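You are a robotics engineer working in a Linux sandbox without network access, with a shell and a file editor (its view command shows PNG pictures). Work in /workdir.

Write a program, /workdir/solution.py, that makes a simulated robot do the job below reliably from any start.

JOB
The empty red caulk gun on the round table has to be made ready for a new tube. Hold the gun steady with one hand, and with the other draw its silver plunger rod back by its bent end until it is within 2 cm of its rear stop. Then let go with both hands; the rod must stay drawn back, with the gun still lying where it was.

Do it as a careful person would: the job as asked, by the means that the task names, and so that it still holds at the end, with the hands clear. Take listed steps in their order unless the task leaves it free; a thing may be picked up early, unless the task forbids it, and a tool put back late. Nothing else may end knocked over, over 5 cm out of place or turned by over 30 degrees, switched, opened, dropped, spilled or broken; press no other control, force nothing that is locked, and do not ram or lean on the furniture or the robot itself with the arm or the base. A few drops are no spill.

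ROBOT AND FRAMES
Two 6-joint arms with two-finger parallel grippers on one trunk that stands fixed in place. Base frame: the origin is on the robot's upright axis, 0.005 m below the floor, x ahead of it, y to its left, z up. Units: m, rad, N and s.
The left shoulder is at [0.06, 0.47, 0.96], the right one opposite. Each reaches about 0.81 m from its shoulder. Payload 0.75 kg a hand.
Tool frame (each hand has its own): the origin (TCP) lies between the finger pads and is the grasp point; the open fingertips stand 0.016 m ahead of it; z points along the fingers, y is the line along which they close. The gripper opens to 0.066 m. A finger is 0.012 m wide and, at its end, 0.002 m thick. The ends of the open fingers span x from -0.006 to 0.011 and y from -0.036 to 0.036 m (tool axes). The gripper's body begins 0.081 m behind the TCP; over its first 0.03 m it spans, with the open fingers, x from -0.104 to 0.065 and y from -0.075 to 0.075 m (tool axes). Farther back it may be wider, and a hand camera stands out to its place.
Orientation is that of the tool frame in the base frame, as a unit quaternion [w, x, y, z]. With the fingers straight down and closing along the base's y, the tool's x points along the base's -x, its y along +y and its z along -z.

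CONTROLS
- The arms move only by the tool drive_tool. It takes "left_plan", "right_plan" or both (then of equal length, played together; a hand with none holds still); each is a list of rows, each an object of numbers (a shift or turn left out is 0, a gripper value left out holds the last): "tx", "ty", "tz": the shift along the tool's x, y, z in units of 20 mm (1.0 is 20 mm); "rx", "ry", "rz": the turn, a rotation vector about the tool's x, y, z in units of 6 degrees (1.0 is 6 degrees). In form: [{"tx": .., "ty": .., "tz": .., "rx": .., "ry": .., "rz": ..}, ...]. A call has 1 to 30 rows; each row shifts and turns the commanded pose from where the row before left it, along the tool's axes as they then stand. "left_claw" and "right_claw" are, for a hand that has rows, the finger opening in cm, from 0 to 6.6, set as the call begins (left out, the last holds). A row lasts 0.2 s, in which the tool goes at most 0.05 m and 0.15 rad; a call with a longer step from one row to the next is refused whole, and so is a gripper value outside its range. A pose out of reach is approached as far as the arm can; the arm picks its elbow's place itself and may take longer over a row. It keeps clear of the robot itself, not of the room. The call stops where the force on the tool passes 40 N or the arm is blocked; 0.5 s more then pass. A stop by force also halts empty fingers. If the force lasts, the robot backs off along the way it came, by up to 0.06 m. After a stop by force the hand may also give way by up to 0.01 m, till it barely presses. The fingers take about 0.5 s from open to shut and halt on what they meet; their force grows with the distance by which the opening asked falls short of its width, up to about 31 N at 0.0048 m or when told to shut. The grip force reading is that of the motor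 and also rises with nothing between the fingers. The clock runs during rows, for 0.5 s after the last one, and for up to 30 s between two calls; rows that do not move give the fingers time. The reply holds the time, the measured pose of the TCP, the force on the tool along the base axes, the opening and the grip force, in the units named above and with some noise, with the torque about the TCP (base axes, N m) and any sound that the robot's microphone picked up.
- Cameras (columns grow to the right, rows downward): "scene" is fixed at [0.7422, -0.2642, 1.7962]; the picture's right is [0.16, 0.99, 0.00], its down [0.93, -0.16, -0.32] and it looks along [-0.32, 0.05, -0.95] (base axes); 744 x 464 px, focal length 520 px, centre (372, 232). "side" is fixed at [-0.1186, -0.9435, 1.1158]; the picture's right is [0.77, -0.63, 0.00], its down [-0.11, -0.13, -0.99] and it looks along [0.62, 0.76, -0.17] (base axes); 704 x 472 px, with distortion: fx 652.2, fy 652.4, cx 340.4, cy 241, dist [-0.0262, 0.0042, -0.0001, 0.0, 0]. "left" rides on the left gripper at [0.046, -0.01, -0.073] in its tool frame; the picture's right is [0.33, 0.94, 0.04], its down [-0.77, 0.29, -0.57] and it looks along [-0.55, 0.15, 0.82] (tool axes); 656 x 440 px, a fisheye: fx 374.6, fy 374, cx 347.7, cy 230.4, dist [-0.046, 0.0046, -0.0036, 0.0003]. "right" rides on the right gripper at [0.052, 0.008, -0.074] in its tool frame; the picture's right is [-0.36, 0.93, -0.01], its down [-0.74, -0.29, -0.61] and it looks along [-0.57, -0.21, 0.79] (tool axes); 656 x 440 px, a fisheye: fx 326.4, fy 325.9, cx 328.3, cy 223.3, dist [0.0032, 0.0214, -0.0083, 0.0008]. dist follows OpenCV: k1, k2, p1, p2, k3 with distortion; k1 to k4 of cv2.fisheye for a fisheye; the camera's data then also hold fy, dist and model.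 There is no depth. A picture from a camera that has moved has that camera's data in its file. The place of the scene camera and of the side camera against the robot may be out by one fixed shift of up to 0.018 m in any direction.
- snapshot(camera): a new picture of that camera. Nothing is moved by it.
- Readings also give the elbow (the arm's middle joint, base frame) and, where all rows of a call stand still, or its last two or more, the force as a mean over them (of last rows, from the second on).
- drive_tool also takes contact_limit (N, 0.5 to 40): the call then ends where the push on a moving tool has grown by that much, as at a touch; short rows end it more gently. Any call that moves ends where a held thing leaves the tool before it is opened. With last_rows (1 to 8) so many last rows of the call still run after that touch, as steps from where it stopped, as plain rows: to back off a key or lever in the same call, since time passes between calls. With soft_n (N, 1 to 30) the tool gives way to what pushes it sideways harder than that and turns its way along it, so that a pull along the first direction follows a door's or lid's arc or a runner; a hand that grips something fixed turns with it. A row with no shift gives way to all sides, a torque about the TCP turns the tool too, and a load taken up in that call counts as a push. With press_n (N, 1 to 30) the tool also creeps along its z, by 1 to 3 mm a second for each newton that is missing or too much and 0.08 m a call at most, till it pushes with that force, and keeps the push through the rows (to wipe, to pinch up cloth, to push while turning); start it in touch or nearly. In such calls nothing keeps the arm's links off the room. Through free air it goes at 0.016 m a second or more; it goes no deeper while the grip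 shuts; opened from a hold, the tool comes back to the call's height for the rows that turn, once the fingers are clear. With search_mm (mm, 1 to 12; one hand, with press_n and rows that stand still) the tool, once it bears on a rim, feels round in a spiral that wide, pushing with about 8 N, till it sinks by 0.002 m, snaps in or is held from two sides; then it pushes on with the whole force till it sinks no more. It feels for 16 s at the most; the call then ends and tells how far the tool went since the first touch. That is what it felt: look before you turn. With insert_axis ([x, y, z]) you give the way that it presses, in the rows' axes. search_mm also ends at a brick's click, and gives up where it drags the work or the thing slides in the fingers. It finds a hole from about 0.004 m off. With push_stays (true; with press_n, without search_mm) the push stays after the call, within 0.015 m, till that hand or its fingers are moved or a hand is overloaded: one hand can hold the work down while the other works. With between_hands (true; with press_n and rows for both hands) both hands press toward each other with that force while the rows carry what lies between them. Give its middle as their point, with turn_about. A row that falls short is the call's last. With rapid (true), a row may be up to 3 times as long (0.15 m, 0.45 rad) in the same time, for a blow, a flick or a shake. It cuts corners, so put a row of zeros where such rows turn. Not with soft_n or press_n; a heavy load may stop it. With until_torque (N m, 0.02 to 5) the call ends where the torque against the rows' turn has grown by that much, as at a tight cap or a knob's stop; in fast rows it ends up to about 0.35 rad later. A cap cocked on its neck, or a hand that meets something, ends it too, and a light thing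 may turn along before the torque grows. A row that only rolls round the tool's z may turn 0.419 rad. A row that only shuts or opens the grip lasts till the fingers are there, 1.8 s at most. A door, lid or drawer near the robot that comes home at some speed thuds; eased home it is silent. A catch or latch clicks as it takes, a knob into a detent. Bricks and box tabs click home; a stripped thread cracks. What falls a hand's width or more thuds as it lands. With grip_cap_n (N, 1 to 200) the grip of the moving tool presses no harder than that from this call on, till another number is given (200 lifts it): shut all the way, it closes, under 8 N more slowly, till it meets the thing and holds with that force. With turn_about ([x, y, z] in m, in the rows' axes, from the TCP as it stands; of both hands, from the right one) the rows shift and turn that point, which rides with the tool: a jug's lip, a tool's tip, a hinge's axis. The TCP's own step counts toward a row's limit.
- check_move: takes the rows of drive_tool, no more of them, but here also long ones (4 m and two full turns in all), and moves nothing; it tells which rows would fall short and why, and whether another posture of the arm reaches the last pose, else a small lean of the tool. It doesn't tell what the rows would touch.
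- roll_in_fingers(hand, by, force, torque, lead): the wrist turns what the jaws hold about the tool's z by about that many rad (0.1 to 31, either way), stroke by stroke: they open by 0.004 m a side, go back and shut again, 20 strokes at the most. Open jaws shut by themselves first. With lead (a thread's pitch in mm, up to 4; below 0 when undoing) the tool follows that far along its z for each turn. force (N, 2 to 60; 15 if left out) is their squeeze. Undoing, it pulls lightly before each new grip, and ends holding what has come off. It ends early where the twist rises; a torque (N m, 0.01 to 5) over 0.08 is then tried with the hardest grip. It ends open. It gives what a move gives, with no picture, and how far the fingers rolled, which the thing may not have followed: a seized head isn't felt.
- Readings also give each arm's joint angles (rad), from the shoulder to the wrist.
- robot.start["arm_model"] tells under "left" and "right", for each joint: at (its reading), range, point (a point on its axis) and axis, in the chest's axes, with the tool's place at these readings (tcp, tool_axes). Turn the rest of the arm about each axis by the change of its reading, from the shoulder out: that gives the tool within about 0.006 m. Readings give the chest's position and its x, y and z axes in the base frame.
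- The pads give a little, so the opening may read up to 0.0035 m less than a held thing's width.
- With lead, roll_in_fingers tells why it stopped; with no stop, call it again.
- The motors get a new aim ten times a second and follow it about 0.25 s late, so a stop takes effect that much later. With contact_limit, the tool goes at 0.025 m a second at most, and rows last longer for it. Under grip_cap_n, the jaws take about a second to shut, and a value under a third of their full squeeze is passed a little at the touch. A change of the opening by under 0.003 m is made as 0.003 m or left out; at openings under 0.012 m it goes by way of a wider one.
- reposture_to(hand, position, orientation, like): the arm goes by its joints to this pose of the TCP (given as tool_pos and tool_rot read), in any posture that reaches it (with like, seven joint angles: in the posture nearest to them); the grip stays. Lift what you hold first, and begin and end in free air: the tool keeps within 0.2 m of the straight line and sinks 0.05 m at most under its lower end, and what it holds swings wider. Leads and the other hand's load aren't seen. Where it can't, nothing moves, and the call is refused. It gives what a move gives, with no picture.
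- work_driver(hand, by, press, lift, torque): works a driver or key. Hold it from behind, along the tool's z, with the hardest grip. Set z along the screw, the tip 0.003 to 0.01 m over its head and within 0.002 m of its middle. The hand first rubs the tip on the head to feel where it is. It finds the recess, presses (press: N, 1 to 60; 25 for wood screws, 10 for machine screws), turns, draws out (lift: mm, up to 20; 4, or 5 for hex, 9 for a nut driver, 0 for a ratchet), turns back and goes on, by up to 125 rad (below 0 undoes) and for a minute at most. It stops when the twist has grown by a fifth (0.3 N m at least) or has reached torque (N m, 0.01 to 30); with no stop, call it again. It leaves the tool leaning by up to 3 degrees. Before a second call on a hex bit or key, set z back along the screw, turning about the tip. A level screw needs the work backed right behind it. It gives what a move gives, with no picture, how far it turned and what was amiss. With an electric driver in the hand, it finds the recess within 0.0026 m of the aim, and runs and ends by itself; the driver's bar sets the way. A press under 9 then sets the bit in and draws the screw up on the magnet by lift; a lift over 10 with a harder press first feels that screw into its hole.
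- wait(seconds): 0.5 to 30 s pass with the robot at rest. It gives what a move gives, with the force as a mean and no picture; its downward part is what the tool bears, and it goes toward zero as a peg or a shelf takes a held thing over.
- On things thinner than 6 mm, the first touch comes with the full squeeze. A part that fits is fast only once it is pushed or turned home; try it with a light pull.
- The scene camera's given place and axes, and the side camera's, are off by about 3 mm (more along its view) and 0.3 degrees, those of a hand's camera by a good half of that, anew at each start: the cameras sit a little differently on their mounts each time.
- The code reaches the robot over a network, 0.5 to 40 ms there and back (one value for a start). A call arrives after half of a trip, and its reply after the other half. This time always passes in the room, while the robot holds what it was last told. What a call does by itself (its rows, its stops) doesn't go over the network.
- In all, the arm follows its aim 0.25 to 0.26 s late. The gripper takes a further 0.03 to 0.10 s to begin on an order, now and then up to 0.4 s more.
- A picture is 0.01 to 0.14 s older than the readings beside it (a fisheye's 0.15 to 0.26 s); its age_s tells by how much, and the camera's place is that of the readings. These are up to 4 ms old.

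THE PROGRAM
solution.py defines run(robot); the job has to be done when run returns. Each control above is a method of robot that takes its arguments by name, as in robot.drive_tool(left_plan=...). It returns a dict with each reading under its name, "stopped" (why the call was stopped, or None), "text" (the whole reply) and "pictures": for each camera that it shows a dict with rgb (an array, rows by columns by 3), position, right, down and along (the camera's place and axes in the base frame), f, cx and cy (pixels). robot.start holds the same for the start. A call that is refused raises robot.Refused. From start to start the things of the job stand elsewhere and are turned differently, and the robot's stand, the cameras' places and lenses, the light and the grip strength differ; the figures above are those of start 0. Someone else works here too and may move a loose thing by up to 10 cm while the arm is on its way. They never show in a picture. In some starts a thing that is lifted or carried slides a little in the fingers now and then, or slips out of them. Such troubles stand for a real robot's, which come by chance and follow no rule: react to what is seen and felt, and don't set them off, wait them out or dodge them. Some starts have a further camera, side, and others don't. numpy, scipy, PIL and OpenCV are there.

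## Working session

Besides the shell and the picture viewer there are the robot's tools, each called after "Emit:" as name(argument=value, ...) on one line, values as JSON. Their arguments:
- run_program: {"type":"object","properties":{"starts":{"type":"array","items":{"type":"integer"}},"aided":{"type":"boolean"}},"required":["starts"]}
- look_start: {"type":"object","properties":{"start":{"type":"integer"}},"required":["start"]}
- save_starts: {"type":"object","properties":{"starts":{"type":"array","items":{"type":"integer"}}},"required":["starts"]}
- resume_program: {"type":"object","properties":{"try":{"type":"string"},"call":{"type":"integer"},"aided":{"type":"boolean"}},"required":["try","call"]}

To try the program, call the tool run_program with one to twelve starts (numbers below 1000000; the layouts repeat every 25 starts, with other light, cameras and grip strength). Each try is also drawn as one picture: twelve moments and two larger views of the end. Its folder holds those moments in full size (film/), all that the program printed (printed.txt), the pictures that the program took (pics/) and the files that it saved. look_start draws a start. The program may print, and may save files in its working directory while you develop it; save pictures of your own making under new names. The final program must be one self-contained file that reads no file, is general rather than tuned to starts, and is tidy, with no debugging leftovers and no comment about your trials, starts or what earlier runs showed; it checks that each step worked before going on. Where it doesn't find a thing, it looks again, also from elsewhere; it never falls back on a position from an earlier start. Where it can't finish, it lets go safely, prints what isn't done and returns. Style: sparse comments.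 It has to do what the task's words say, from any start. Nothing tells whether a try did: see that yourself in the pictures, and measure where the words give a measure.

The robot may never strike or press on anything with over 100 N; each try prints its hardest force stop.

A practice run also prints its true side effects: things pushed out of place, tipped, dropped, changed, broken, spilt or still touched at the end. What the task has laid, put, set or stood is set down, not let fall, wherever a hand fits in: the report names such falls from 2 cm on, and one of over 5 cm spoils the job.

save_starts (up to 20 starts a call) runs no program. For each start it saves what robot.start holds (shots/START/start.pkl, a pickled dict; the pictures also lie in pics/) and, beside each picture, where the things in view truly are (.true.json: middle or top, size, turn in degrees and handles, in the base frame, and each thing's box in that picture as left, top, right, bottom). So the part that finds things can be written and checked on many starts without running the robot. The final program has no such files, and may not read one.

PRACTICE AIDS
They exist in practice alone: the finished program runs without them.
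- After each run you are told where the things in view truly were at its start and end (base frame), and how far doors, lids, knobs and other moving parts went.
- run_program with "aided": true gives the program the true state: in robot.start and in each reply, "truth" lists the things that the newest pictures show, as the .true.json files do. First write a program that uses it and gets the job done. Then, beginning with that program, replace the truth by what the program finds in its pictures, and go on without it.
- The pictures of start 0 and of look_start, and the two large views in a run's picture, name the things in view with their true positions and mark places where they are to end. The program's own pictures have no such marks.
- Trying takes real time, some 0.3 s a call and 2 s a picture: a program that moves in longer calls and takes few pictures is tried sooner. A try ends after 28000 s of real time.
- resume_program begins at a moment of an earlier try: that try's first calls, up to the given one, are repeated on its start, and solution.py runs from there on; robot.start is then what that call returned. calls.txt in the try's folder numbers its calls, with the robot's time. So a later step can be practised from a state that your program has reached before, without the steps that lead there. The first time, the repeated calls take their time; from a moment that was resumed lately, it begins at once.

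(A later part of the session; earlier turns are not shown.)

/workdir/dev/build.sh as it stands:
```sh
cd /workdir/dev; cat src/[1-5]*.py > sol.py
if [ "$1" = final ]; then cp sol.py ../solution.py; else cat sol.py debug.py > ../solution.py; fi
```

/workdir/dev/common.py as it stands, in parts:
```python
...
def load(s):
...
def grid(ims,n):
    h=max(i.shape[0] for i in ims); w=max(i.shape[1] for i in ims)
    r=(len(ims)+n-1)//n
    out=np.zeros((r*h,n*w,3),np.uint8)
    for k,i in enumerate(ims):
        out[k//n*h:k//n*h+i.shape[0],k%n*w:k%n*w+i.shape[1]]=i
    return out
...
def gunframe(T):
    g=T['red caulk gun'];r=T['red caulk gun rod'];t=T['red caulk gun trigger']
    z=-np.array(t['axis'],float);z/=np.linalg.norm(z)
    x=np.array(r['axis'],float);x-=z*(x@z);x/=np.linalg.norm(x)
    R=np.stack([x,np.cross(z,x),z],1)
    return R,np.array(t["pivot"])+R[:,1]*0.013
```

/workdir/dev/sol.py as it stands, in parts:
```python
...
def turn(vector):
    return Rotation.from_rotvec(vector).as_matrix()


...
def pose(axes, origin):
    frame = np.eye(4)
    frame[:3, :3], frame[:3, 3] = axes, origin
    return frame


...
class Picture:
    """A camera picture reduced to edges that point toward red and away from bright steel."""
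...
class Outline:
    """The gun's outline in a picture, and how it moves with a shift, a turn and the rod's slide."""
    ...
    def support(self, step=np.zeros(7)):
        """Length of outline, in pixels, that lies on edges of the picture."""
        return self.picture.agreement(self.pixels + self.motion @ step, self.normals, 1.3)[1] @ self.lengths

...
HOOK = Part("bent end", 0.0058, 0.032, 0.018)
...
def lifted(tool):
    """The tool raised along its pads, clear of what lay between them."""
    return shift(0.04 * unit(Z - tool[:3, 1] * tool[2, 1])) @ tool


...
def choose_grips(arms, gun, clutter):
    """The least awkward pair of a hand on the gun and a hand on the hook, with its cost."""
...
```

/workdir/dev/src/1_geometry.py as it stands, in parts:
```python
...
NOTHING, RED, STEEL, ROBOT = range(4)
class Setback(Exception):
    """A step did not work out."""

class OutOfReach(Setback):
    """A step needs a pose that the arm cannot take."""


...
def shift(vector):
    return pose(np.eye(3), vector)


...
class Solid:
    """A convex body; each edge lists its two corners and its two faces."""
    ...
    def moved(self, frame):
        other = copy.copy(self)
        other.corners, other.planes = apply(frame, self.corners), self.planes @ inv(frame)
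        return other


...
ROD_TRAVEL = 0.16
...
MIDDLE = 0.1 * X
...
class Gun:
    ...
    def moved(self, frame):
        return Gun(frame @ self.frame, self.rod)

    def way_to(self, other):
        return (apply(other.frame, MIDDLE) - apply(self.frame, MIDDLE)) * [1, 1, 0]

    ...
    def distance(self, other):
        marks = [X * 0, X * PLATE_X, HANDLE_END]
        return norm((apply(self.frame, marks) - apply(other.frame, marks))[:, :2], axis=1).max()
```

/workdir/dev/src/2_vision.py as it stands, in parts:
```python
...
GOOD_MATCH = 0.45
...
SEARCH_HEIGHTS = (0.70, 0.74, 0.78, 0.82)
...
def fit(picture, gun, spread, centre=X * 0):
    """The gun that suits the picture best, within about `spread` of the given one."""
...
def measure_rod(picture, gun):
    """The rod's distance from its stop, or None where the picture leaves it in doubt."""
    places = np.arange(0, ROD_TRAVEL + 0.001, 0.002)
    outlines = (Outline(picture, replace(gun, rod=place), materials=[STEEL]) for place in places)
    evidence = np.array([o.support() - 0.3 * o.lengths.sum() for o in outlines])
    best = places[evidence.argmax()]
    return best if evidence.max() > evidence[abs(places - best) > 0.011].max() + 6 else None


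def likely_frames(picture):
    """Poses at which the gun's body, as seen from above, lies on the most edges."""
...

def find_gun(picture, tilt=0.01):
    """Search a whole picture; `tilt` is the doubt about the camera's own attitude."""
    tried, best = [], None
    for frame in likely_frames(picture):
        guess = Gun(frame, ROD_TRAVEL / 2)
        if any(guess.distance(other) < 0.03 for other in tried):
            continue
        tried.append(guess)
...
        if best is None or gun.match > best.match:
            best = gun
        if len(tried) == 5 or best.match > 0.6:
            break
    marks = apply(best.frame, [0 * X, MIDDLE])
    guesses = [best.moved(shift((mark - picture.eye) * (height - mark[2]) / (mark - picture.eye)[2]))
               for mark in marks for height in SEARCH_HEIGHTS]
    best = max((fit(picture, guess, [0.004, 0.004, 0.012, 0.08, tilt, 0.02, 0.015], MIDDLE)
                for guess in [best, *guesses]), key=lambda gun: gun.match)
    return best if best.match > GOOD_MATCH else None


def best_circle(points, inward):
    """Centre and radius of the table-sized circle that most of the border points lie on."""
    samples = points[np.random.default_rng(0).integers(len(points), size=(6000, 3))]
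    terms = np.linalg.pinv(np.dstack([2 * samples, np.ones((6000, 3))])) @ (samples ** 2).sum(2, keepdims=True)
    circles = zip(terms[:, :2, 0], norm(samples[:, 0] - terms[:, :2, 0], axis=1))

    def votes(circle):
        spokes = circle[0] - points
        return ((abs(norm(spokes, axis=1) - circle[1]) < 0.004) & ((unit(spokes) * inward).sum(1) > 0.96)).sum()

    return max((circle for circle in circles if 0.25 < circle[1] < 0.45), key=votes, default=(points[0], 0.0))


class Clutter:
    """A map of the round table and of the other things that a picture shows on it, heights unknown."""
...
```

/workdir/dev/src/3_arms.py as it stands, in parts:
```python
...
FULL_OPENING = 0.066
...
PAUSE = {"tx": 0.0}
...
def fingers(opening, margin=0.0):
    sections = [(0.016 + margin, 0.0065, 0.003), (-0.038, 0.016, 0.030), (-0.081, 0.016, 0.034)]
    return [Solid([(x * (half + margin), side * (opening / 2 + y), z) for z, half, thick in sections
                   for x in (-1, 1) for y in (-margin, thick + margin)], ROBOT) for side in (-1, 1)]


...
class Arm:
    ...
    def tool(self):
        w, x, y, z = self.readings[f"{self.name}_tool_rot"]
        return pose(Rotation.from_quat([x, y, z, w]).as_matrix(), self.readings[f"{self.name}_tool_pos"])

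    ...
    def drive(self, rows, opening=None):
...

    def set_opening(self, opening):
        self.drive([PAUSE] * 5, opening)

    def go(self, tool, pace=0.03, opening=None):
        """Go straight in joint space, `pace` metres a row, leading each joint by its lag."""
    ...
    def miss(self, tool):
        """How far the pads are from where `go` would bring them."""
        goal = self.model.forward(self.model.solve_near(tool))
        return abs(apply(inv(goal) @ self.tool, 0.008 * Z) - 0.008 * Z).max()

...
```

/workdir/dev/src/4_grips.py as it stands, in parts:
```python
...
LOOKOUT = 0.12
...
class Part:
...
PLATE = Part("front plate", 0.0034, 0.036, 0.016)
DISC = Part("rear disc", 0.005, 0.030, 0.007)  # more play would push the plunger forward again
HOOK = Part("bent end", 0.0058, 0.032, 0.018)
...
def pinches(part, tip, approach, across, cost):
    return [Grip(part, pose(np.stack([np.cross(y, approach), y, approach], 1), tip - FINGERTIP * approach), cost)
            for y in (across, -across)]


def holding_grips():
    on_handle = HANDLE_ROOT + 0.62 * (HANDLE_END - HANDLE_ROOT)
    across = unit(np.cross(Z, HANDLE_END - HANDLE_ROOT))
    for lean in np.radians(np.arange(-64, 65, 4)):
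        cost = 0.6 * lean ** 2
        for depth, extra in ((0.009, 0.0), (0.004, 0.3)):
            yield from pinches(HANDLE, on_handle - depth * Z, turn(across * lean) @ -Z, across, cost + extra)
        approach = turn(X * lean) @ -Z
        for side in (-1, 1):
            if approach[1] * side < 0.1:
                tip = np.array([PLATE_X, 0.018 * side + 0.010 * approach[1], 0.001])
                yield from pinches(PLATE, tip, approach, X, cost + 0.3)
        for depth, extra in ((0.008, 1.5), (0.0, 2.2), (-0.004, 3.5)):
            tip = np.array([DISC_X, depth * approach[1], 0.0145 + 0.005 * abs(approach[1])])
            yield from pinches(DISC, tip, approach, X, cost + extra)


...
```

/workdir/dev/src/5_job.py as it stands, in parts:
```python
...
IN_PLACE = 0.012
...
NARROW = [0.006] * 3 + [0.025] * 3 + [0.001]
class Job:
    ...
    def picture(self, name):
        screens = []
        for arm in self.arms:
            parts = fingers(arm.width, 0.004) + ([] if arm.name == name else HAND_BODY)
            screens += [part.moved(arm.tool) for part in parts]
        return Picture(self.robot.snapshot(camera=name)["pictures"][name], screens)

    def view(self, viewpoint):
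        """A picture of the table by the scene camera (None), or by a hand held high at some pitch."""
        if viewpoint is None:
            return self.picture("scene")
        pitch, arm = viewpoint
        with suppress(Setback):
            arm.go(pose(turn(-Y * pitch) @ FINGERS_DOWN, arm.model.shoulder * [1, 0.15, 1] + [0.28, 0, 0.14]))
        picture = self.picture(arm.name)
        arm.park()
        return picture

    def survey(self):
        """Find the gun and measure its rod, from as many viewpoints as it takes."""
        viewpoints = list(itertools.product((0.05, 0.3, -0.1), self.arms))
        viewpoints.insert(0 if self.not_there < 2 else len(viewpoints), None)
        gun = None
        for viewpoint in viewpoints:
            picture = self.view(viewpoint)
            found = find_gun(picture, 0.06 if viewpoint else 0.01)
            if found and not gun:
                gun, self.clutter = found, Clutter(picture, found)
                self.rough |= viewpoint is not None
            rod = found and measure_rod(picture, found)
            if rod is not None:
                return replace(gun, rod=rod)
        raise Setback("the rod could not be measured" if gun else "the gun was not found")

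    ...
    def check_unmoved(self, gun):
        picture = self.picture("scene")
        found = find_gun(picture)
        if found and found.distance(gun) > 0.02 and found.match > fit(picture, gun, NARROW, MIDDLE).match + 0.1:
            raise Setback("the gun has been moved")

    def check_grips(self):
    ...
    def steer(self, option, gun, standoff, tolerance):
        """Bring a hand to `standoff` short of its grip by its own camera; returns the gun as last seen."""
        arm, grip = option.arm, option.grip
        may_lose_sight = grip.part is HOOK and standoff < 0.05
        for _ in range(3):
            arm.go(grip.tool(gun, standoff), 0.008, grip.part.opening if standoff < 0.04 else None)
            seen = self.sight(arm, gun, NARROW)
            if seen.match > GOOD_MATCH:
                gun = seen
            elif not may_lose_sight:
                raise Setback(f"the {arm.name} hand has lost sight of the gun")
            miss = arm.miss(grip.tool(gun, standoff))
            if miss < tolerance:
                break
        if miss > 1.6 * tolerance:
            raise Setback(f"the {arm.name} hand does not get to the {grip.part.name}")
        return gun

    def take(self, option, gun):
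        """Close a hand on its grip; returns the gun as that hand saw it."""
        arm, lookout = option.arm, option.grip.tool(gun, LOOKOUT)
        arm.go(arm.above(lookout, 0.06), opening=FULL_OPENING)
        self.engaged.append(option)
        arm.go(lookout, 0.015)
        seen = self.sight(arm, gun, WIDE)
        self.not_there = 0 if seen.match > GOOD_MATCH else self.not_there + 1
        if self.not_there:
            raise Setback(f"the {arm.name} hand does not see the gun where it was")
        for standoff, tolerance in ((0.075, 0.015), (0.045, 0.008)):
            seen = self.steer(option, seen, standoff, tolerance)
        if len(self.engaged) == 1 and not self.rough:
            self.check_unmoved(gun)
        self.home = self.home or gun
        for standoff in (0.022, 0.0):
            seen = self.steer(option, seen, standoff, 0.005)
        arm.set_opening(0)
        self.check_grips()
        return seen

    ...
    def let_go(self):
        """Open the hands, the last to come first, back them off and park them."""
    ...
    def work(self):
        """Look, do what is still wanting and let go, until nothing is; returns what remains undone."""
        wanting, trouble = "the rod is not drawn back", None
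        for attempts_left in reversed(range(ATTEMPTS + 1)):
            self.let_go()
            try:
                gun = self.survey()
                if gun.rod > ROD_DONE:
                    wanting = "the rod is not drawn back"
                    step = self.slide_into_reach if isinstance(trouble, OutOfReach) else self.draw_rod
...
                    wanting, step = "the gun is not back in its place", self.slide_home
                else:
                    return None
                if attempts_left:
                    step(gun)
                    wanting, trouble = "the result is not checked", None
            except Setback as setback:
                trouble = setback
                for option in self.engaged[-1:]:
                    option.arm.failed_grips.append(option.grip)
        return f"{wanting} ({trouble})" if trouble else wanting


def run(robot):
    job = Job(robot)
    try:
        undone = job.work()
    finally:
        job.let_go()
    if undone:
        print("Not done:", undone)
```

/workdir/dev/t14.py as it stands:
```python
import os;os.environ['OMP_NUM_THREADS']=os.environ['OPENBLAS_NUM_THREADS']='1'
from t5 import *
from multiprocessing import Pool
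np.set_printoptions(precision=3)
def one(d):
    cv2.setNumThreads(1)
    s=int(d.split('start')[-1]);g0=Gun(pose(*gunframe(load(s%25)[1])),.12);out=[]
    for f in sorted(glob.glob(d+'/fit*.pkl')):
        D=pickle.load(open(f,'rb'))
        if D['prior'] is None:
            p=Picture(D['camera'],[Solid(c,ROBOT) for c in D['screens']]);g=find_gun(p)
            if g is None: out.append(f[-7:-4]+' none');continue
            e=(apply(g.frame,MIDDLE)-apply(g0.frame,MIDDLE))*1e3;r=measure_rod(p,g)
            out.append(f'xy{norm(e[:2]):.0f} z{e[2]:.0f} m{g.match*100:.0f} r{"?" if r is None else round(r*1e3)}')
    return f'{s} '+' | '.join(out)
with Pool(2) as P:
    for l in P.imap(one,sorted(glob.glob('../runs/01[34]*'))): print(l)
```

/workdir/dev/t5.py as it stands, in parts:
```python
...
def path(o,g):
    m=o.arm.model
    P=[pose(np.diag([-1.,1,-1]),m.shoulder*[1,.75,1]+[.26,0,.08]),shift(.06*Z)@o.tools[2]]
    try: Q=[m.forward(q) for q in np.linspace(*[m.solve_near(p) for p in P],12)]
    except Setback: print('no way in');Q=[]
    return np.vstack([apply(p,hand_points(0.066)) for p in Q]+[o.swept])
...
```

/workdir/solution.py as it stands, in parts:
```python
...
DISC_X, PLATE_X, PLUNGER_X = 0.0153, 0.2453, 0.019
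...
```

```bash
cd /workdir/dev && python - <<'E'
def sub(f,a,b):
    s=open(f).read(); assert s.count(a)==1,(f,a); open(f,'w').write(s.replace(a,b))
sub('src/1_geometry.py','''    def way_to(self, other):''','''    def at_height(self, height, eye):
        """The gun shifted along the line of sight, which is what a picture tells least well."""
        sight = self.frame[:3, 3] - eye
        return self.moved(shift(sight * (height - self.frame[2, 3]) / sight[2]))

    def way_to(self, other):''')
sub('src/1_geometry.py','return Gun(frame @ self.frame, self.rod)','return replace(self, frame=frame @ self.frame)')
f='src/2_vision.py'
s=open(f).read()
a=s.index('def find_gun('); b=s.index('def best_circle')
s=s[:a]+'''def find_gun(picture, tilt=0.01):
    """Search a whole picture; `tilt` is the doubt about the camera's own attitude."""
    tried, best = [], None
    for frame in likely_frames(picture):
        guess = Gun(frame, ROD_TRAVEL / 2)
        if any(guess.distance(other) < 0.03 for other in tried):
            continue
        tried.append(guess)
        gun = fit(picture, guess, [0.006, 0.006, 0.02, 0.08, tilt, 0.03, 0.03], MIDDLE)
        if best is None or gun.match > best.match:
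            best = gun
        if len(tried) == 5 or best.match > 0.6:
            break
    best.rod = measure_rod(picture, best)[0]

    def best_among(heights):
        spread = [0.004, 0.004, 0.003, 0.08, tilt, 0.02, 0.015]
        return max((fit(picture, best.at_height(height, picture.eye), spread, MIDDLE) for height in heights),
                   key=lambda gun: gun.match)

    best = best_among(np.linspace(SEARCH_HEIGHTS[0], SEARCH_HEIGHTS[-1], 7))
    best = best_among(best.frame[2, 3] + np.linspace(-0.014, 0.014, 5))
    return best if best.match > GOOD_MATCH else None


'''+s[b:]
open(f,'w').write(s)
sub(f,'''    """The rod's distance from its stop, or None where the picture leaves it in doubt."""''','''    """The rod's likeliest distance from its stop, and whether it clearly beats the others."""''')
sub(f,'''    return best if evidence.max() > evidence[abs(places - best) > 0.011].max() + 6 else None''','''    return best, evidence.max() > evidence[abs(places - best) > 0.011].max() + 6''')
f='src/5_job.py'
sub(f,'''            if found and not gun:
                gun, self.clutter = found, Clutter(picture, found)
                self.rough |= viewpoint is not None
            rod = found and measure_rod(picture, found)
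            if rod is not None:
''','''            if not found:
                continue
            if not gun:
                gun = found.at_height(self.home.frame[2, 3], picture.eye) if self.home else found
                self.clutter = Clutter(picture, gun)
                self.rough |= viewpoint is not None
            rod, sure = measure_rod(picture, found)
            if sure:
''')
sub(f,'''        found = find_gun(picture)
        if found and found.distance(gun) > 0.02 and found.match > fit(picture, gun, NARROW, MIDDLE).match + 0.1:
            raise Setback("the gun has been moved")
''','''        nearby, anywhere = fit(picture, gun, NARROW, MIDDLE), find_gun(picture)
        now = anywhere if anywhere and anywhere.match > nearby.match + 0.1 else nearby
        if now.match > GOOD_MATCH and norm(now.at_height(gun.frame[2, 3], picture.eye).way_to(gun)) > IN_PLACE:
            raise Moved("the gun has been moved")
''')
sub(f,'''                for option in self.engaged[-1:]:
                    option.arm.failed_grips.append(option.grip)
''','''                if self.engaged and not isinstance(setback, Moved):
                    self.engaged[-1].arm.failed_grips.append(self.engaged[-1].grip)
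''')
sub('src/1_geometry.py','''class OutOfReach(Setback):''','''class Moved(Setback):
    """The gun no longer lies where it was seen."""


class OutOfReach(Setback):''')
E
sh build.sh; sed -i 's/r=measure_rod(p,g)/r,sure=measure_rod(p,g)/; s/r{"?" if r is None else round(r\*1e3)}/r{round(r*1e3)}{"" if sure else "?"}/; s#\.\./runs/01\[34\]\*#../runs/01[347]*#' t14.py; time python t14.py
```

```text
100 xy2 z3 m76 r120 | xy2 z3 m79 r118 | xy2 z5 m79 r6
102 xy7 z5 m89 r120 | xy7 z5 m86 r120 | xy7 z5 m87 r8
103 xy10 z1 m86 r120 | xy10 z1 m83 r120 | xy10 z-4 m81 r6
105 xy19 z11 m82 r120 | xy18 z5 m83 r120 | xy13 z6 m83 r6
107 xy7 z7 m88 r120 | xy7 z6 m85 r120 | xy10 z6 m87 r8
108 xy11 z-6 m87 r118 | xy11 z-6 m83 r120 | xy12 z-19 m87 r6
109 xy14 z3 m77 r118 | xy14 z3 m77 r118 | xy14 z3 m76 r6
111 xy4 z1 m85 r120 | xy5 z1 m85 r118 | xy3 z1 m84 r4
112 xy6 z-2 m91 r120 | xy6 z-2 m87 r120 | xy7 z-2 m89 r4
113 xy6 z-2 m80 r120 | xy7 z-2 m82 r120 | xy6 z4 m82 r2
114 xy11 z6 m85 r120 | xy11 z6 m85 r120 | xy11 z6 m87 r120 | xy8 z6 m85 r120 | xy8 z6 m84 r120 | xy6 z6 m81 r4 | xy7 z-14 m72 r6 | xy10 z6 m82 r4
115 xy7 z4 m90 r120 | xy7 z3 m87 r120 | xy12 z4 m90 r4
104 xy3 z6 m84 r120 | xy2 z4 m82 r120 | xy3 z3 m79 r0
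106 xy9 z7 m78 r120 | xy9 z1 m77 r120 | xy10 z7 m78 r2
110 xy8 z3 m77 r120 | xy7 z9 m78 r120 | xy7 z9 m78 r8
116 xy5 z-3 m86 r120 | xy4 z-4 m84 r118 | xy6 z-11 m86 r2
117 xy7 z0 m85 r120 | xy8 z0 m85 r120 | xy10 z0 m76 r6
118 xy13 z-16 m83 r120 | xy10 z3 m84 r120 | xy11 z4 m77 r0
119 xy21 z-6 m85 r120 | xy21 z-5 m82 r120 | xy22 z-7 m81 r6
120 xy4 z3 m83 r122 | xy4 z2 m83 r120 | xy3 z2 m82 r4
121 xy12 z2 m82 r120 | xy11 z8 m82 r120 | xy10 z2 m71 r6
122 xy10 z7 m83 r120 | xy10 z7 m81 r120 | xy11 z7 m83 r8
123 xy12 z-6 m71 r120 | xy11 z0 m71 r120 | xy16 z2 m76 r2 | xy17 z0 m75 r2
124 xy10 z-5 m90 r120 | xy10 z-6 m89 r120 | xy8 z-7 m87 r6
0 xy2 z3 m80 r120 | xy3 z4 m81 r4 | xy3 z4 m81 r4 | xy26 z9 m82 r2
10 xy11 z2 m83 r120 | xy10 z1 m83 r120 | xy8 z-17 m87 r122 | xy18 z2 m85 r120 | xy18 z2 m84 r120 | xy18 z2 m81 r10 | xy17 z-12 m66 r156 | xy13 z2 m81 r10
15 xy9 z-4 m86 r120 | xy9 z1 m86 r120 | xy9 z1 m83 r120 | xy11 z-16 m85 r2
2 xy7 z4 m84 r120 | xy7 z4 m84 r120 | xy11 z-4 m79 r120 | xy7 z4 m86 r8 | xy14 z-10 m84 r4 | xy9 z4 m85 r8 | xy9 z4 m86 r8 | xy9 z4 m86 r8
21 xy14 z-0 m74 r118 | xy14 z-0 m74 r118 | xy13 z0 m74 r118 | xy15 z6 m78 r2
5 xy17 z-8 m86 r120 | xy17 z-8 m86 r120 | xy18 z-8 m84 r122 | xy19 z-4 m84 r4
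real	3m58.583s
user	7m12.048s
sys	0m33.386s
```

```bash
cd /workdir/dev && python - <<'E'
def sub(f,a,b):
    s=open(f).read(); assert s.count(a)==1,(f,a); open(f,'w').write(s.replace(a,b))
f='src/5_job.py'
sub(f,'raise Moved(','raise Setback(')
sub(f,' and not isinstance(setback, Moved)','')
sub('src/1_geometry.py','''class Moved(Setback):
    """The gun no longer lies where it was seen."""


''','')
E
sh build.sh; cat > t16.py <<'E'
import os;os.environ['OMP_NUM_THREADS']=os.environ['OPENBLAS_NUM_THREADS']='1'
from t5 import *
from multiprocessing import Pool
def one(d):
    cv2.setNumThreads(1)
    Ds=[D for D in (pickle.load(open(f,'rb')) for f in sorted(glob.glob(d+'/fit*.pkl'))) if D['prior'] is None]
    gun=Gun(*Ds[0]['out']);gun.rod=.12;D=Ds[1]
    p=Picture(D['camera'],[Solid(c,ROBOT) for c in D['screens']]);anywhere=find_gun(p)
    def chk(gun):
        nearby=fit(p,gun,NARROW,MIDDLE)
        now = anywhere if anywhere and anywhere.match > nearby.match + 0.1 else nearby
        return now.match, norm(now.at_height(gun.frame[2, 3], p.eye).way_to(gun))
    m,e=chk(gun);missed=[]
    for w in [X*.02,-X*.02,X*.035,-X*.035,X*.06,Y*.02,-Y*.05]:
        m2,e2=chk(gun.moved(shift(gun.frame[:3,:3]@w*[1,1,0])))
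        if not(m2>GOOD_MATCH and e2>IN_PLACE): missed.append(w)
    return f'{d[-3:]}:{m:.2f},{e*1e3:.1f}{missed or ""}'
with Pool(2) as P: print(*P.map(one,sorted(glob.glob('../runs/01[34]*'))))
E
python t16.py; cd ../runs; for d in 01[34]*; do echo -n "${d: -3}:"; grep " fit m" $d/log.txt | awk '{print $4}' | sort | head -2 | tr '\n' ' '; done
```

```text
100:0.79,0.1 102:0.86,0.2 103:0.83,0.0 105:0.83,0.0 107:0.84,0.1 108:0.83,0.4 109:0.76,0.2 111:0.85,0.4 112:0.87,0.1 113:0.83,0.8 114:0.84,0.1 115:0.87,0.1 104:0.82,0.1 106:0.76,0.3 110:0.77,0.1 116:0.84,0.3 117:0.85,0.3 118:0.83,0.6 119:0.82,0.2 120:0.83,0.2 121:0.82,0.3 122:0.82,0.2 123:0.71,0.1 124:0.88,0.1
100:0.59 0.64 102:0.56 0.63 103:0.46 0.52 105:0.67 0.71 107:0.61 0.73 108:0.62 0.65 109:0.59 0.62 111:0.55 0.63 112:0.61 0.69 113:0.56 0.63 114:0.59 0.61 115:0.58 0.64 104:0.59 0.61 106:0.66 0.67 110:0.64 0.64 116:0.57 0.66 117:0.51 0.55 118:0.51 0.53 119:0.59 0.60 120:0.72 0.73 121:0.63 0.70 122:0.58 0.64 123:0.35 0.64 124:0.53 0.59 
```

```bash
cd /workdir/runs && python - <<'E'
import glob,re,cv2,sys
sys.path.insert(0,'/workdir/dev')
from common import grid
R=[]
for d in glob.glob('01[3-7]*'):
    if '015' in d or '016' in d: continue
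    L=open(d+'/log.txt').read().split('\n');k=0;on='017' not in d
    for l in L:
        if l.startswith('SETB'): on=True
        if l.startswith('plan'): k=0
        m=re.match(r'(\d+)  fit m (\S+)',l)
        if m:
            k+=1
            if on and float(m[2])>.4: R.append((float(m[2]),d,int(m[1]),k))
R.sort();print(R[:16],len(R))
im=grid([cv2.imread(f'{d}/fit{n:03d}.jpg') for _,d,n,_ in R[:6]],3)
cv2.imwrite('/workdir/dev/v.png',cv2.resize(im,None,fx=.72,fy=.72,interpolation=cv2.INTER_AREA))
E
```

```text
[(0.46, '013_start103', 28, 12), (0.51, '014_start117', 28, 12), (0.51, '014_start118', 15, 6), (0.52, '013_start103', 26, 11), (0.53, '014_start118', 13, 5), (0.53, '014_start124', 15, 6), (0.54, '017_start15', 28, 6), (0.55, '013_start111', 15, 6), (0.55, '014_start117', 15, 6), (0.56, '013_start102', 15, 6), (0.56, '013_start113', 15, 6), (0.57, '014_start116', 15, 6), (0.58, '013_start103', 22, 9), (0.58, '013_start115', 15, 6), (0.58, '014_start122', 17, 7), (0.59, '013_start100', 15, 6)] 471
```

View /workdir/dev/v.png

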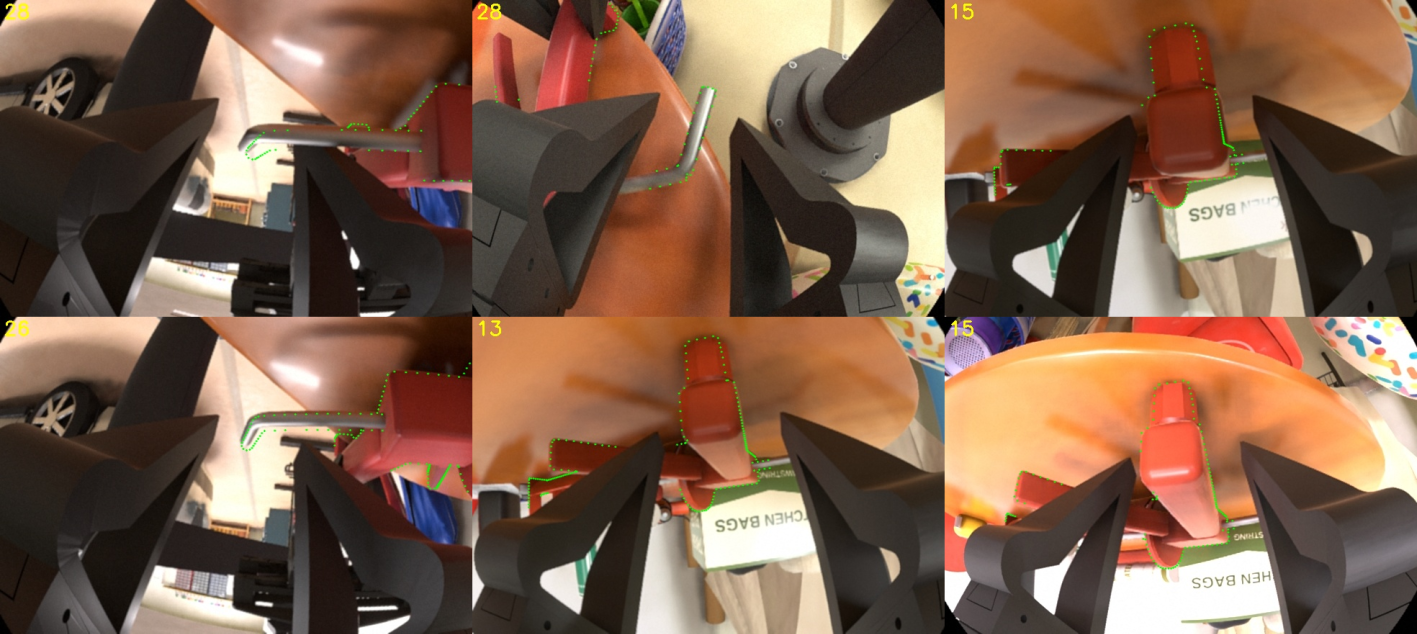

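```bash
cd /workdir/dev && python - <<'E'
def sub(f,a,b):
    s=open(f).read(); assert s.count(a)==1,(f,a); open(f,'w').write(s.replace(a,b))
f='src/5_job.py'
sub(f,'may_lose_sight = grip.part is HOOK and standoff < 0.05','may_lose_sight = standoff < (0.05 if grip.part is HOOK else 0.01)')
sub(f,'''            with suppress(Setback):
                arm.set_opening(np.clip(arm.width + option.grip.part.play, 0.0125, FULL_OPENING))
            with suppress(Setback):
                arm.go(lifted(arm.tool), 0.006)
''','''            arm.open_by(option.grip.part.play)
            with suppress(Setback):
                arm.go(lifted(arm.tool), 0.006)
''')
sub(f,'arm.set_opening(0)','arm.shut()')
sub(f,'''    finally:
        job.let_go()
''','''    except Exception as error:
        job.let_go()
        undone = f"the rod may not be drawn back ({error!r})"
''')
sub('src/3_arms.py','''    def set_opening(self, opening):
        self.drive([PAUSE] * 5, opening)
''','''    def shut(self):
        self.drive([PAUSE] * 5, 0)

    def open_by(self, play):
        opening = np.clip(self.width + play, 0.0125, FULL_OPENING)
        for extra in (0, 0.004, 0.012, 0.03):
            with suppress(Setback):
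                self.drive([PAUSE] * 5, min(opening + extra, FULL_OPENING))
            if self.width > opening - 0.002:
                break
''')
E
sh build.sh; cat > t17.py <<'E'
import os;os.environ['OMP_NUM_THREADS']=os.environ['OPENBLAS_NUM_THREADS']='1'
from t5 import *
from multiprocessing import Pool
import traceback
def fuzz(s):
    cv2.setNumThreads(1)
    st,T=load(s);g0=Gun(pose(*gunframe(T)),.12);out=[]
    arms=[Arm(types.SimpleNamespace(start=st),h,st) for h in('left','right')]
    for a in arms:
        try:
            p=Picture(st['pictures'][a.name],[f.moved(a.tool) for f in fingers(a.width,.004)]);g=find_gun(p,.06)
            if g: r,sure=measure_rod(p,g);Clutter(p,g);out.append(f'{s}{a.name[0]}:m{g.match:.2f},d{g.distance(g0)*100:.0f},r{r*1e3:.0f}{"" if sure else "?"},L{Outline(p,g).support():.0f}')
        except Exception: out.append(f'{s} '+traceback.format_exc()[-300:])
    return ' '.join(out)
class Free:
    def risk(self,p): return 0
def plan(yaw):
    st,T=load(0);arms=[Arm(types.SimpleNamespace(start=st),h,st) for h in('left','right')];out=[]
    for x,y in [(.51,-.18),(.58,-.14),(.55,-.08),(.51,.01),(.59,0)]:
        g=Gun(pose(turn(Z*np.radians(yaw)),[x,y,.757])@shift([-.096,.045,0]),.12)
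        c=choose_grips(arms,g,Free())[0];tag=''
        for L in (.02,.04):
            if not np.isfinite(c): c=min(choose_grips(arms,g.moved(shift(w*L)),Free())[0] for w in (X,-X,Y,-Y));tag+='s'
        out.append(f'{c:.0f}{tag}')
    return f'{yaw}:'+','.join(out)
with Pool(2) as P:
    print(*P.map(fuzz,range(25)));print(*P.map(plan,range(-180,180,20),1))
E
time python t17.py
```

```text
0l:m0.91,d1,r120,L518 1l:m0.58,d44,r0?,L221 1r:m0.87,d3,r122,L670  3r:m0.80,d2,r120,L406 4l:m0.80,d3,r130?,L302 4r:m0.83,d2,r120,L451 5l:m0.86,d2,r122,L487 5r:m0.81,d2,r110,L779 6r:m0.82,d2,r122,L717 7l:m0.87,d2,r122,L549 7r:m0.78,d1,r120,L519 8r:m0.86,d2,r120?,L689 9l:m0.85,d3,r120,L359 9r:m0.88,d1,r124,L836 10l:m0.84,d1,r120,L514 11l:m0.64,d44,r0?,L225 11r:m0.81,d1,r120,L548 12r:m0.84,d2,r122,L452 13r:m0.82,d1,r120,L537 14l:m0.84,d1,r120,L516 14r:m0.82,d2,r120,L740 15l:m0.90,d3,r68?,L395 15r:m0.84,d2,r122,L335 16r:m0.78,d2,r6,L633 17r:m0.75,d3,r10?,L577 18l:m0.89,d3,r120,L468 18r:m0.81,d1,r120,L480 19l:m0.55,d50,r0?,L214 19r:m0.82,d7,r160,L426 20r:m0.80,d2,r122,L577 21l:m0.62,d5,r64,L438 21r:m0.89,d3,r120,L508 22l:m0.71,d1,r120,L685 22r:m0.78,d3,r120,L765 23l:m0.83,d1,r120,L581 23r:m0.80,d1,r120,L279 24r:m0.77,d2,r122,L583
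-180:infss,infss,infss,infss,infss -160:infss,infss,infss,infss,infss -140:infss,infss,infss,infss,infss -120:infss,infss,6s,2,6ss -100:3,5,2,1,2 -80:1,2,1,1,2 -60:1,2,1,1,3 -40:1,3,2,1,2 -20:7,4,3,5,2 0:14s,5,6,14s,2 20:14,6,7,9,2 40:4,6s,2,1,2 60:1,2,1,1,1 80:1,1,1,1,1 100:3,3,1,1,1 120:infss,infss,2,1,3 140:infss,infss,4s,4,infss 160:9ss,infss,infss,infss,infss
real	3m29.669s
user	6m32.242s
sys	0m6.284s
```

```bash
cd /workdir/dev && python - <<'E'
def sub(f,a,b):
    s=open(f).read(); assert s.count(a)==1,(f,a); open(f,'w').write(s.replace(a,b))
sub('src/2_vision.py','> 0.011].max() + 6','> 0.011].max(initial=0) + 6')
f='src/4_grips.py'
sub(f,'''DISC = Part(''','''FRONT = Part("front end", 0.056, FULL_OPENING, 0.016)
DISC = Part(''')
sub(f,'''        approach = turn(X * lean) @ -Z
''','''        if lean > 0:
            approach = turn(Y * lean) @ -Z
            yield from pinches(FRONT, X * PLATE_X + 0.008 * Z + 0.012 * approach, approach, Y, cost + 6)
        approach = turn(X * lean) @ -Z
''')
sub('src/3_arms.py','''        """How far the pads are from where `go` would bring them."""''','''        """How far the pads are, along each tool axis, from where `go` would bring them."""''')
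sub('src/3_arms.py','0.008 * Z) - 0.008 * Z).max()','0.008 * Z) - 0.008 * Z)')
f='src/5_job.py'
sub(f,'''            miss = arm.miss(grip.tool(gun, standoff))
            if miss < tolerance:
                break
        if miss > 1.6 * tolerance:''','''            miss = max(arm.miss(grip.tool(gun, standoff)) / tolerance)
            if miss < 1:
                break
        if miss > 1.6:''')
sub(f,'''        arm, lookout = option.arm, option.grip.tool(gun, LOOKOUT)
''','''        arm, part, lookout = option.arm, option.grip.part, option.grip.tool(gun, LOOKOUT)
''')
sub(f,'''            seen = self.steer(option, seen, standoff, 0.005)
''','''            seen = self.steer(option, seen, standoff, [0.005, min(0.005, (part.opening - part.thickness) / 4), 0.005])
''')
E
cat > fault_front.py <<'E'
_hg = holding_grips
def holding_grips():
    return [g for g in _hg() if g.part is FRONT and g.frame[0, 2] < -0.35]
E
sh build.sh; cat fault_front.py >> ../solution.py
```

```text
(no output)
```

Emit:
run_program(starts=[23,24,48], aided=true)

```text
start 23: the program ran to its end; ended at 85 s after 45 calls; force stops 0; side effects: none; picture: runs/018_start23/film.png
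truly, at the start (base frame, m): red caulk gun middle [0.506, -0.09, 0.759], turned 108.0 degrees; red caulk gun rod middle [0.483, -0.153, 0.759], slid to 0.12 (shut 0.0, open 0.16); red caulk gun trigger middle [0.556, -0.155, 0.759], turned to -0.0 degrees (shut 0.0, open 24.0); trash bag roll middle [0.675, 0.074, 0.805], turned -89.0 degrees; rag bundle middle [0.659, 0.17, 0.812]; rag box middle [0.67, 0.122, 0.792], turned -89.0 degrees; tape measure middle [0.604, -0.346, 0.748], turned -49.0 degrees
truly, at the end (base frame, m): red caulk gun middle [0.497, -0.098, 0.759], turned 106.0 degrees; red caulk gun rod middle [0.503, -0.273, 0.759], slid to 0.0027 (shut 0.0, open 0.16); red caulk gun trigger middle [0.544, -0.165, 0.759], turned to -0.0 degrees (shut 0.0, open 24.0); tape measure middle [0.604, -0.346, 0.748], turned -49.0 degrees; lid middle [0.748, -0.344, 0.93], turned -11.0 degrees
truly, parts that move: red caulk gun rod slides from 0 (shut) to 160 (open) mm: 120 at the start, 2.7 to 120 on the way, 2.7 at the end; red caulk gun trigger turns from 0 (shut) to 24 (open) degrees: -0 at the start, -0 to -0 on the way, -0 at the end
survey rod 0.122 m 0.82 
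plan 12.0 left front end gap 0.137 risk 0.0 1.3
swing -5.0
swing -3.0000000000000004
survey rod 0.006 m 0.81 off 0.011

start 24: the program ran to its end; ended at 66 s after 10 calls; force stops 0; side effects: none; picture: runs/018_start24/film.png
truly, at the start (base frame, m): red caulk gun middle [0.514, -0.087, 0.754], turned -63.0 degrees; red caulk gun rod middle [0.527, -0.021, 0.754], slid to 0.12 (shut 0.0, open 0.16); red caulk gun trigger middle [0.455, -0.03, 0.754], turned to -0.0 degrees (shut 0.0, open 24.0); rag bundle middle [0.661, 0.18, 0.807]; trash bag roll middle [0.684, 0.086, 0.8], turned -84.0 degrees; rag box middle [0.675, 0.133, 0.787], turned -85.0 degrees
truly, at the end (base frame, m): red caulk gun middle [0.514, -0.087, 0.754], turned -63.0 degrees; red caulk gun rod middle [0.527, -0.021, 0.754], slid to 0.12 (shut 0.0, open 0.16); tape measure middle [0.644, -0.339, 0.743], turned -45.0 degrees; rag bundle middle [0.661, 0.18, 0.807]
truly, parts that move: red caulk gun rod slides from 0 (shut) to 160 (open) mm: 120 at the start, 120 to 120 on the way, 120 at the end; red caulk gun trigger turns from 0 (shut) to 24 (open) degrees: -0 at the start, -0 to -0 on the way, -0 at the end
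survey rod 0.120 m 0.85 
plan inf
SETBACK the two hands cannot both reach the gun
survey rod 0.120 m 0.85 
plan inf
plan 12.2 right front end gap 0.155 risk 1.1 0.0
plan inf
plan inf
SETBACK neither hand can reach the gun
survey rod 0.120 m 0.85 
plan inf
SETBACK the two hands cannot both reach the gun
survey rod 0.120 m 0.85 
plan inf
plan 12.1 right front end gap 0.155 risk 1.1 0.0
plan inf
plan inf
SETBACK neither hand can reach the gun
survey rod 0.120 m 0.85 
plan inf
SETBACK the two hands cannot both reach the gun
survey rod 0.120 m 0.85 
plan inf
plan 12.2 right front end gap 0.155 risk 1.1 0.0
plan inf
plan inf
SETBACK neither hand can reach the gun
survey rod 0.120 m 0.84 
plan inf
SETBACK the two hands cannot both reach the gun
survey rod 0.120 m 0.84 
Not done: the rod is not drawn back (the two hands cannot both reach the gun)

start 48: the program ran to its end; ended at 75 s after 44 calls; force stops 0; side effects: none; picture: runs/018_start48/film.png
truly, at the start (base frame, m): red caulk gun middle [0.506, -0.09, 0.759], turned 108.0 degrees; red caulk gun rod middle [0.483, -0.153, 0.759], slid to 0.12 (shut 0.0, open 0.16); red caulk gun trigger middle [0.556, -0.155, 0.759], turned to -0.0 degrees (shut 0.0, open 24.0); tape measure middle [0.604, -0.346, 0.748], turned -49.0 degrees; lid middle [0.748, -0.344, 0.93], turned -11.0 degrees
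truly, at the end (base frame, m): red caulk gun middle [0.5, -0.096, 0.759], turned 106.0 degrees; red caulk gun rod middle [0.507, -0.27, 0.759], slid to 0.0032 (shut 0.0, open 0.16); red caulk gun trigger middle [0.548, -0.162, 0.759], turned to -0.0 degrees (shut 0.0, open 24.0); tape measure middle [0.604, -0.346, 0.748], turned -49.0 degrees; lid middle [0.748, -0.344, 0.93], turned -11.0 degrees
truly, parts that move: red caulk gun rod slides from 0 (shut) to 160 (open) mm: 120 at the start, 3.2 to 120 on the way, 3.2 at the end; red caulk gun trigger turns from 0 (shut) to 24 (open) degrees: -0 at the start, -0 to -0 on the way, -0 at the end
survey rod 0.118 m 0.78 
plan 11.1 left front end gap 0.141 risk 0.0 1.1
swing -5.0
swing -2.0
survey rod 0.002 m 0.79 off 0.007
```

```bash
cd /workdir/dev && sh build.sh final && wc ../solution.py && awk 'length>120{print FILENAME": "FNR": "length}' ../solution.py; grep -n "open(\|print(\|pickle\|truth" ../solution.py; python - <<'E'
import ast,re
src=open('/workdir/solution.py').read();t=ast.parse(src)
names=[n.name for n in ast.walk(t) if isinstance(n,(ast.FunctionDef,ast.ClassDef))]+[x.id for n in t.body if isinstance(n,ast.Assign) for x in ast.walk(n.targets[0]) if isinstance(x,ast.Name)]+[a.asname or a.name for n in t.body if isinstance(n,(ast.Import,ast.ImportFrom)) for a in n.names]
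print('unused:',[n for n in set(names) if len(re.findall(r'\b'+n+r'\b',src))<2])
E
sed -n '/- the job$/,$p' ../solution.py
```

```text
 1033  5615 47442 ../solution.py
1033:        print("Not done:", undone)
unused: ['run']
# ---------------------------------------------------------------- the job

ROD_AIM = 0.003
ROD_DONE = 0.0165
IN_PLACE = 0.012
SLIDE_LIMIT = 0.045
ATTEMPTS = 7
# Doubt about the gun's shift, turn and rod, at a hand's first look and at later ones.
WIDE = [0.012] * 3 + [0.05] * 3 + [0.002]
NARROW = [0.006] * 3 + [0.025] * 3 + [0.001]


class Job:
    def __init__(self, robot):
        self.robot = robot
        readings = dict(robot.start)
        self.arms = [Arm(robot, name, readings) for name in ("left", "right")]
        self.engaged = []  # the hands that are at the gun, in the order they came
        self.home = None  # where the gun lay when it was first touched
        self.clutter = None
        self.not_there = 0  # times in a row that a hand did not see the gun at its surveyed place
        self.rough = False  # whether a place had to be taken from a hand's far view

    def picture(self, name):
        screens = []
        for arm in self.arms:
            parts = fingers(arm.width, 0.004) + ([] if arm.name == name else HAND_BODY)
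            screens += [part.moved(arm.tool) for part in parts]
        return Picture(self.robot.snapshot(camera=name)["pictures"][name], screens)

    def view(self, viewpoint):
        """A picture of the table by the scene camera (None), or by a hand held high at some pitch."""
        if viewpoint is None:
            return self.picture("scene")
        pitch, arm = viewpoint
        with suppress(Setback):
            arm.go(pose(turn(-Y * pitch) @ FINGERS_DOWN, arm.model.shoulder * [1, 0.15, 1] + [0.28, 0, 0.14]))
        picture = self.picture(arm.name)
        arm.park()
        return picture

    def survey(self):
        """Find the gun and measure its rod, from as many viewpoints as it takes."""
        viewpoints = list(itertools.product((0.05, 0.3, -0.1), self.arms))
        viewpoints.insert(0 if self.not_there < 2 else len(viewpoints), None)
        gun = None
        for viewpoint in viewpoints:
            picture = self.view(viewpoint)
            found = find_gun(picture, 0.06 if viewpoint else 0.01)
            if not found:
                continue
            if not gun:
                gun = found.at_height(self.home.frame[2, 3], picture.eye) if self.home else found
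                self.clutter = Clutter(picture, gun)
                self.rough |= viewpoint is not None
            rod, sure = measure_rod(picture, found)
            if sure:
                return replace(gun, rod=rod)
        raise Setback("the rod could not be measured" if gun else "the gun was not found")

    def sight(self, arm, gun, spread):
        """The gun as this hand sees it, which takes up the error of the arm's readings."""
        return fit(self.picture(arm.name), gun, spread, apply(inv(gun.frame), arm.tool[:3, 3]))

    def check_unmoved(self, gun):
        picture = self.picture("scene")
        nearby, anywhere = fit(picture, gun, NARROW, MIDDLE), find_gun(picture)
        now = anywhere if anywhere and anywhere.match > nearby.match + 0.1 else nearby
        if now.match > GOOD_MATCH and norm(now.at_height(gun.frame[2, 3], picture.eye).way_to(gun)) > IN_PLACE:
            raise Setback("the gun has been moved")

    def check_grips(self):
        for option in self.engaged:
            arm, part = option.arm, option.grip.part
            if not max(part.thickness - 0.004, 0.0012) < arm.width < part.thickness + 0.005:
                raise Setback(f"the {arm.name} hand has no proper hold of the {part.name}")

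    def steer(self, option, gun, standoff, tolerance):
        """Bring a hand to `standoff` short of its grip by its own camera; returns the gun as last seen."""
        arm, grip = option.arm, option.grip
        may_lose_sight = standoff < (0.05 if grip.part is HOOK else 0.01)
        for _ in range(3):
            arm.go(grip.tool(gun, standoff), 0.008, grip.part.opening if standoff < 0.04 else None)
            seen = self.sight(arm, gun, NARROW)
            if seen.match > GOOD_MATCH:
                gun = seen
            elif not may_lose_sight:
                raise Setback(f"the {arm.name} hand has lost sight of the gun")
            miss = max(arm.miss(grip.tool(gun, standoff)) / tolerance)
            if miss < 1:
                break
        if miss > 1.6:
            raise Setback(f"the {arm.name} hand does not get to the {grip.part.name}")
        return gun

    def take(self, option, gun):
        """Close a hand on its grip; returns the gun as that hand saw it."""
        arm, part, lookout = option.arm, option.grip.part, option.grip.tool(gun, LOOKOUT)
        arm.go(arm.above(lookout, 0.06), opening=FULL_OPENING)
        self.engaged.append(option)
        arm.go(lookout, 0.015)
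        seen = self.sight(arm, gun, WIDE)
        self.not_there = 0 if seen.match > GOOD_MATCH else self.not_there + 1
        if self.not_there:
            raise Setback(f"the {arm.name} hand does not see the gun where it was")
        for standoff, tolerance in ((0.075, 0.015), (0.045, 0.008)):
            seen = self.steer(option, seen, standoff, tolerance)
        if len(self.engaged) == 1 and not self.rough:
            self.check_unmoved(gun)
        self.home = self.home or gun
        for standoff in (0.022, 0.0):
            seen = self.steer(option, seen, standoff, [0.005, min(0.005, (part.opening - part.thickness) / 4), 0.005])
        arm.shut()
        self.check_grips()
        return seen

    def draw_rod(self, gun):
        pair = choose_grips(self.arms, gun, self.clutter)[1]
        if pair is None:
            raise OutOfReach("the two hands cannot both reach the gun")
        hold, pull = pair
        self.take(hold, gun)
        held = fit(self.picture("scene"), gun, NARROW, MIDDLE)
        if held.match > GOOD_MATCH:
            gun = held
        seen = self.take(pull, gun)

        start, forward = pull.arm.tool, unit(gun.frame[:3, 0] * [1, 1, 0])
        # The closing fingers have centred the bent end between them.
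        rod = seen.rod + (start - pull.grip.tool(seen))[:3, 3] @ start[:3, 1] / (forward @ start[:3, 1])
        pivot, anchor = hold.grip.tool(gun)[:3, 3], hold.arm.tool
        swing, last_swing = (clearing_swing(replace(gun, rod=r), pivot, self.clutter) for r in (rod, ROD_AIM))
        stages = [(rod, 0), *((r, swing) for r in np.linspace(rod, ROD_AIM, int(rod / 0.032) + 2)),
                  (ROD_AIM, last_swing)]
        for left, angle in list(dict.fromkeys(stages))[1:]:
            pull.arm.go(turn_about(pivot, Z * angle) @ shift(forward * (left - rod)) @ start, 0.005)
            self.check_grips()
            if norm((hold.arm.tool - anchor)[:3, 3]) > 0.015:
                raise Setback("the gun moves along with the rod")

    def slide(self, gun, way):
        """Shift the gun on the table with one hand."""
        choices = options(self.arms, holding_grips(), gun, self.clutter)
        if not choices:
            raise Setback("neither hand can reach the gun")
        self.take(choices[0], gun)
        choices[0].arm.go(shift(way) @ choices[0].arm.tool, 0.004)

    def slide_into_reach(self, gun):
        def cost(way):
            there = gun.moved(shift(way))
            if norm(there.way_to(self.home or gun)) > SLIDE_LIMIT:
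                return np.inf
            return (choose_grips(self.arms, there, self.clutter)[0]
                    + 4 * self.clutter.risk(apply(there.frame, wireframe(gun.solids())))
                    + 100 * max(0, self.clutter.overhang(apply(there.frame, HANDLE_END)) + 0.01))

        for length in (0.02, 0.04):
            ways = length * np.array([X, -X, Y, -Y])
            costs = [cost(way) for way in ways]
            if np.isfinite(min(costs)):
                return self.slide(gun, ways[np.argmin(costs)])
        raise Setback("the gun lies too far from one of the hands")

    def slide_home(self, gun):
        self.slide(gun, gun.way_to(self.home))

    def let_go(self):
        """Open the hands, the last to come first, back them off and park them."""
        while self.engaged:
            option = self.engaged.pop()
            arm = option.arm
            arm.open_by(option.grip.part.play)
            with suppress(Setback):
                arm.go(lifted(arm.tool), 0.006)
            with suppress(Setback):
                arm.go(arm.above(arm.tool, 0.11))
            with suppress(Setback):
                arm.park()
        for arm in self.arms:
            with suppress(Setback):
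                arm.park()

    def work(self):
        """Look, do what is still wanting and let go, until nothing is; returns what remains undone."""
        wanting, trouble = "the rod is not drawn back", None
        for attempts_left in reversed(range(ATTEMPTS + 1)):
            self.let_go()
            try:
                gun = self.survey()
                if gun.rod > ROD_DONE:
                    wanting = "the rod is not drawn back"
                    step = self.slide_into_reach if isinstance(trouble, OutOfReach) else self.draw_rod
                elif self.home and norm(gun.way_to(self.home)) > IN_PLACE * (3 if self.rough else 1):
                    wanting, step = "the gun is not back in its place", self.slide_home
                else:
                    return None
                if attempts_left:
                    step(gun)
                    wanting, trouble = "the result is not checked", None
            except Setback as setback:
                trouble = setback
                if self.engaged:
                    self.engaged[-1].arm.failed_grips.append(self.engaged[-1].grip)
        return f"{wanting} ({trouble})" if trouble else wanting


def run(robot):
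    job = Job(robot)
    try:
        undone = job.work()
    except Exception as error:
        job.let_go()
        undone = f"the rod may not be drawn back ({error!r})"
    if undone:
        print("Not done:", undone)
```

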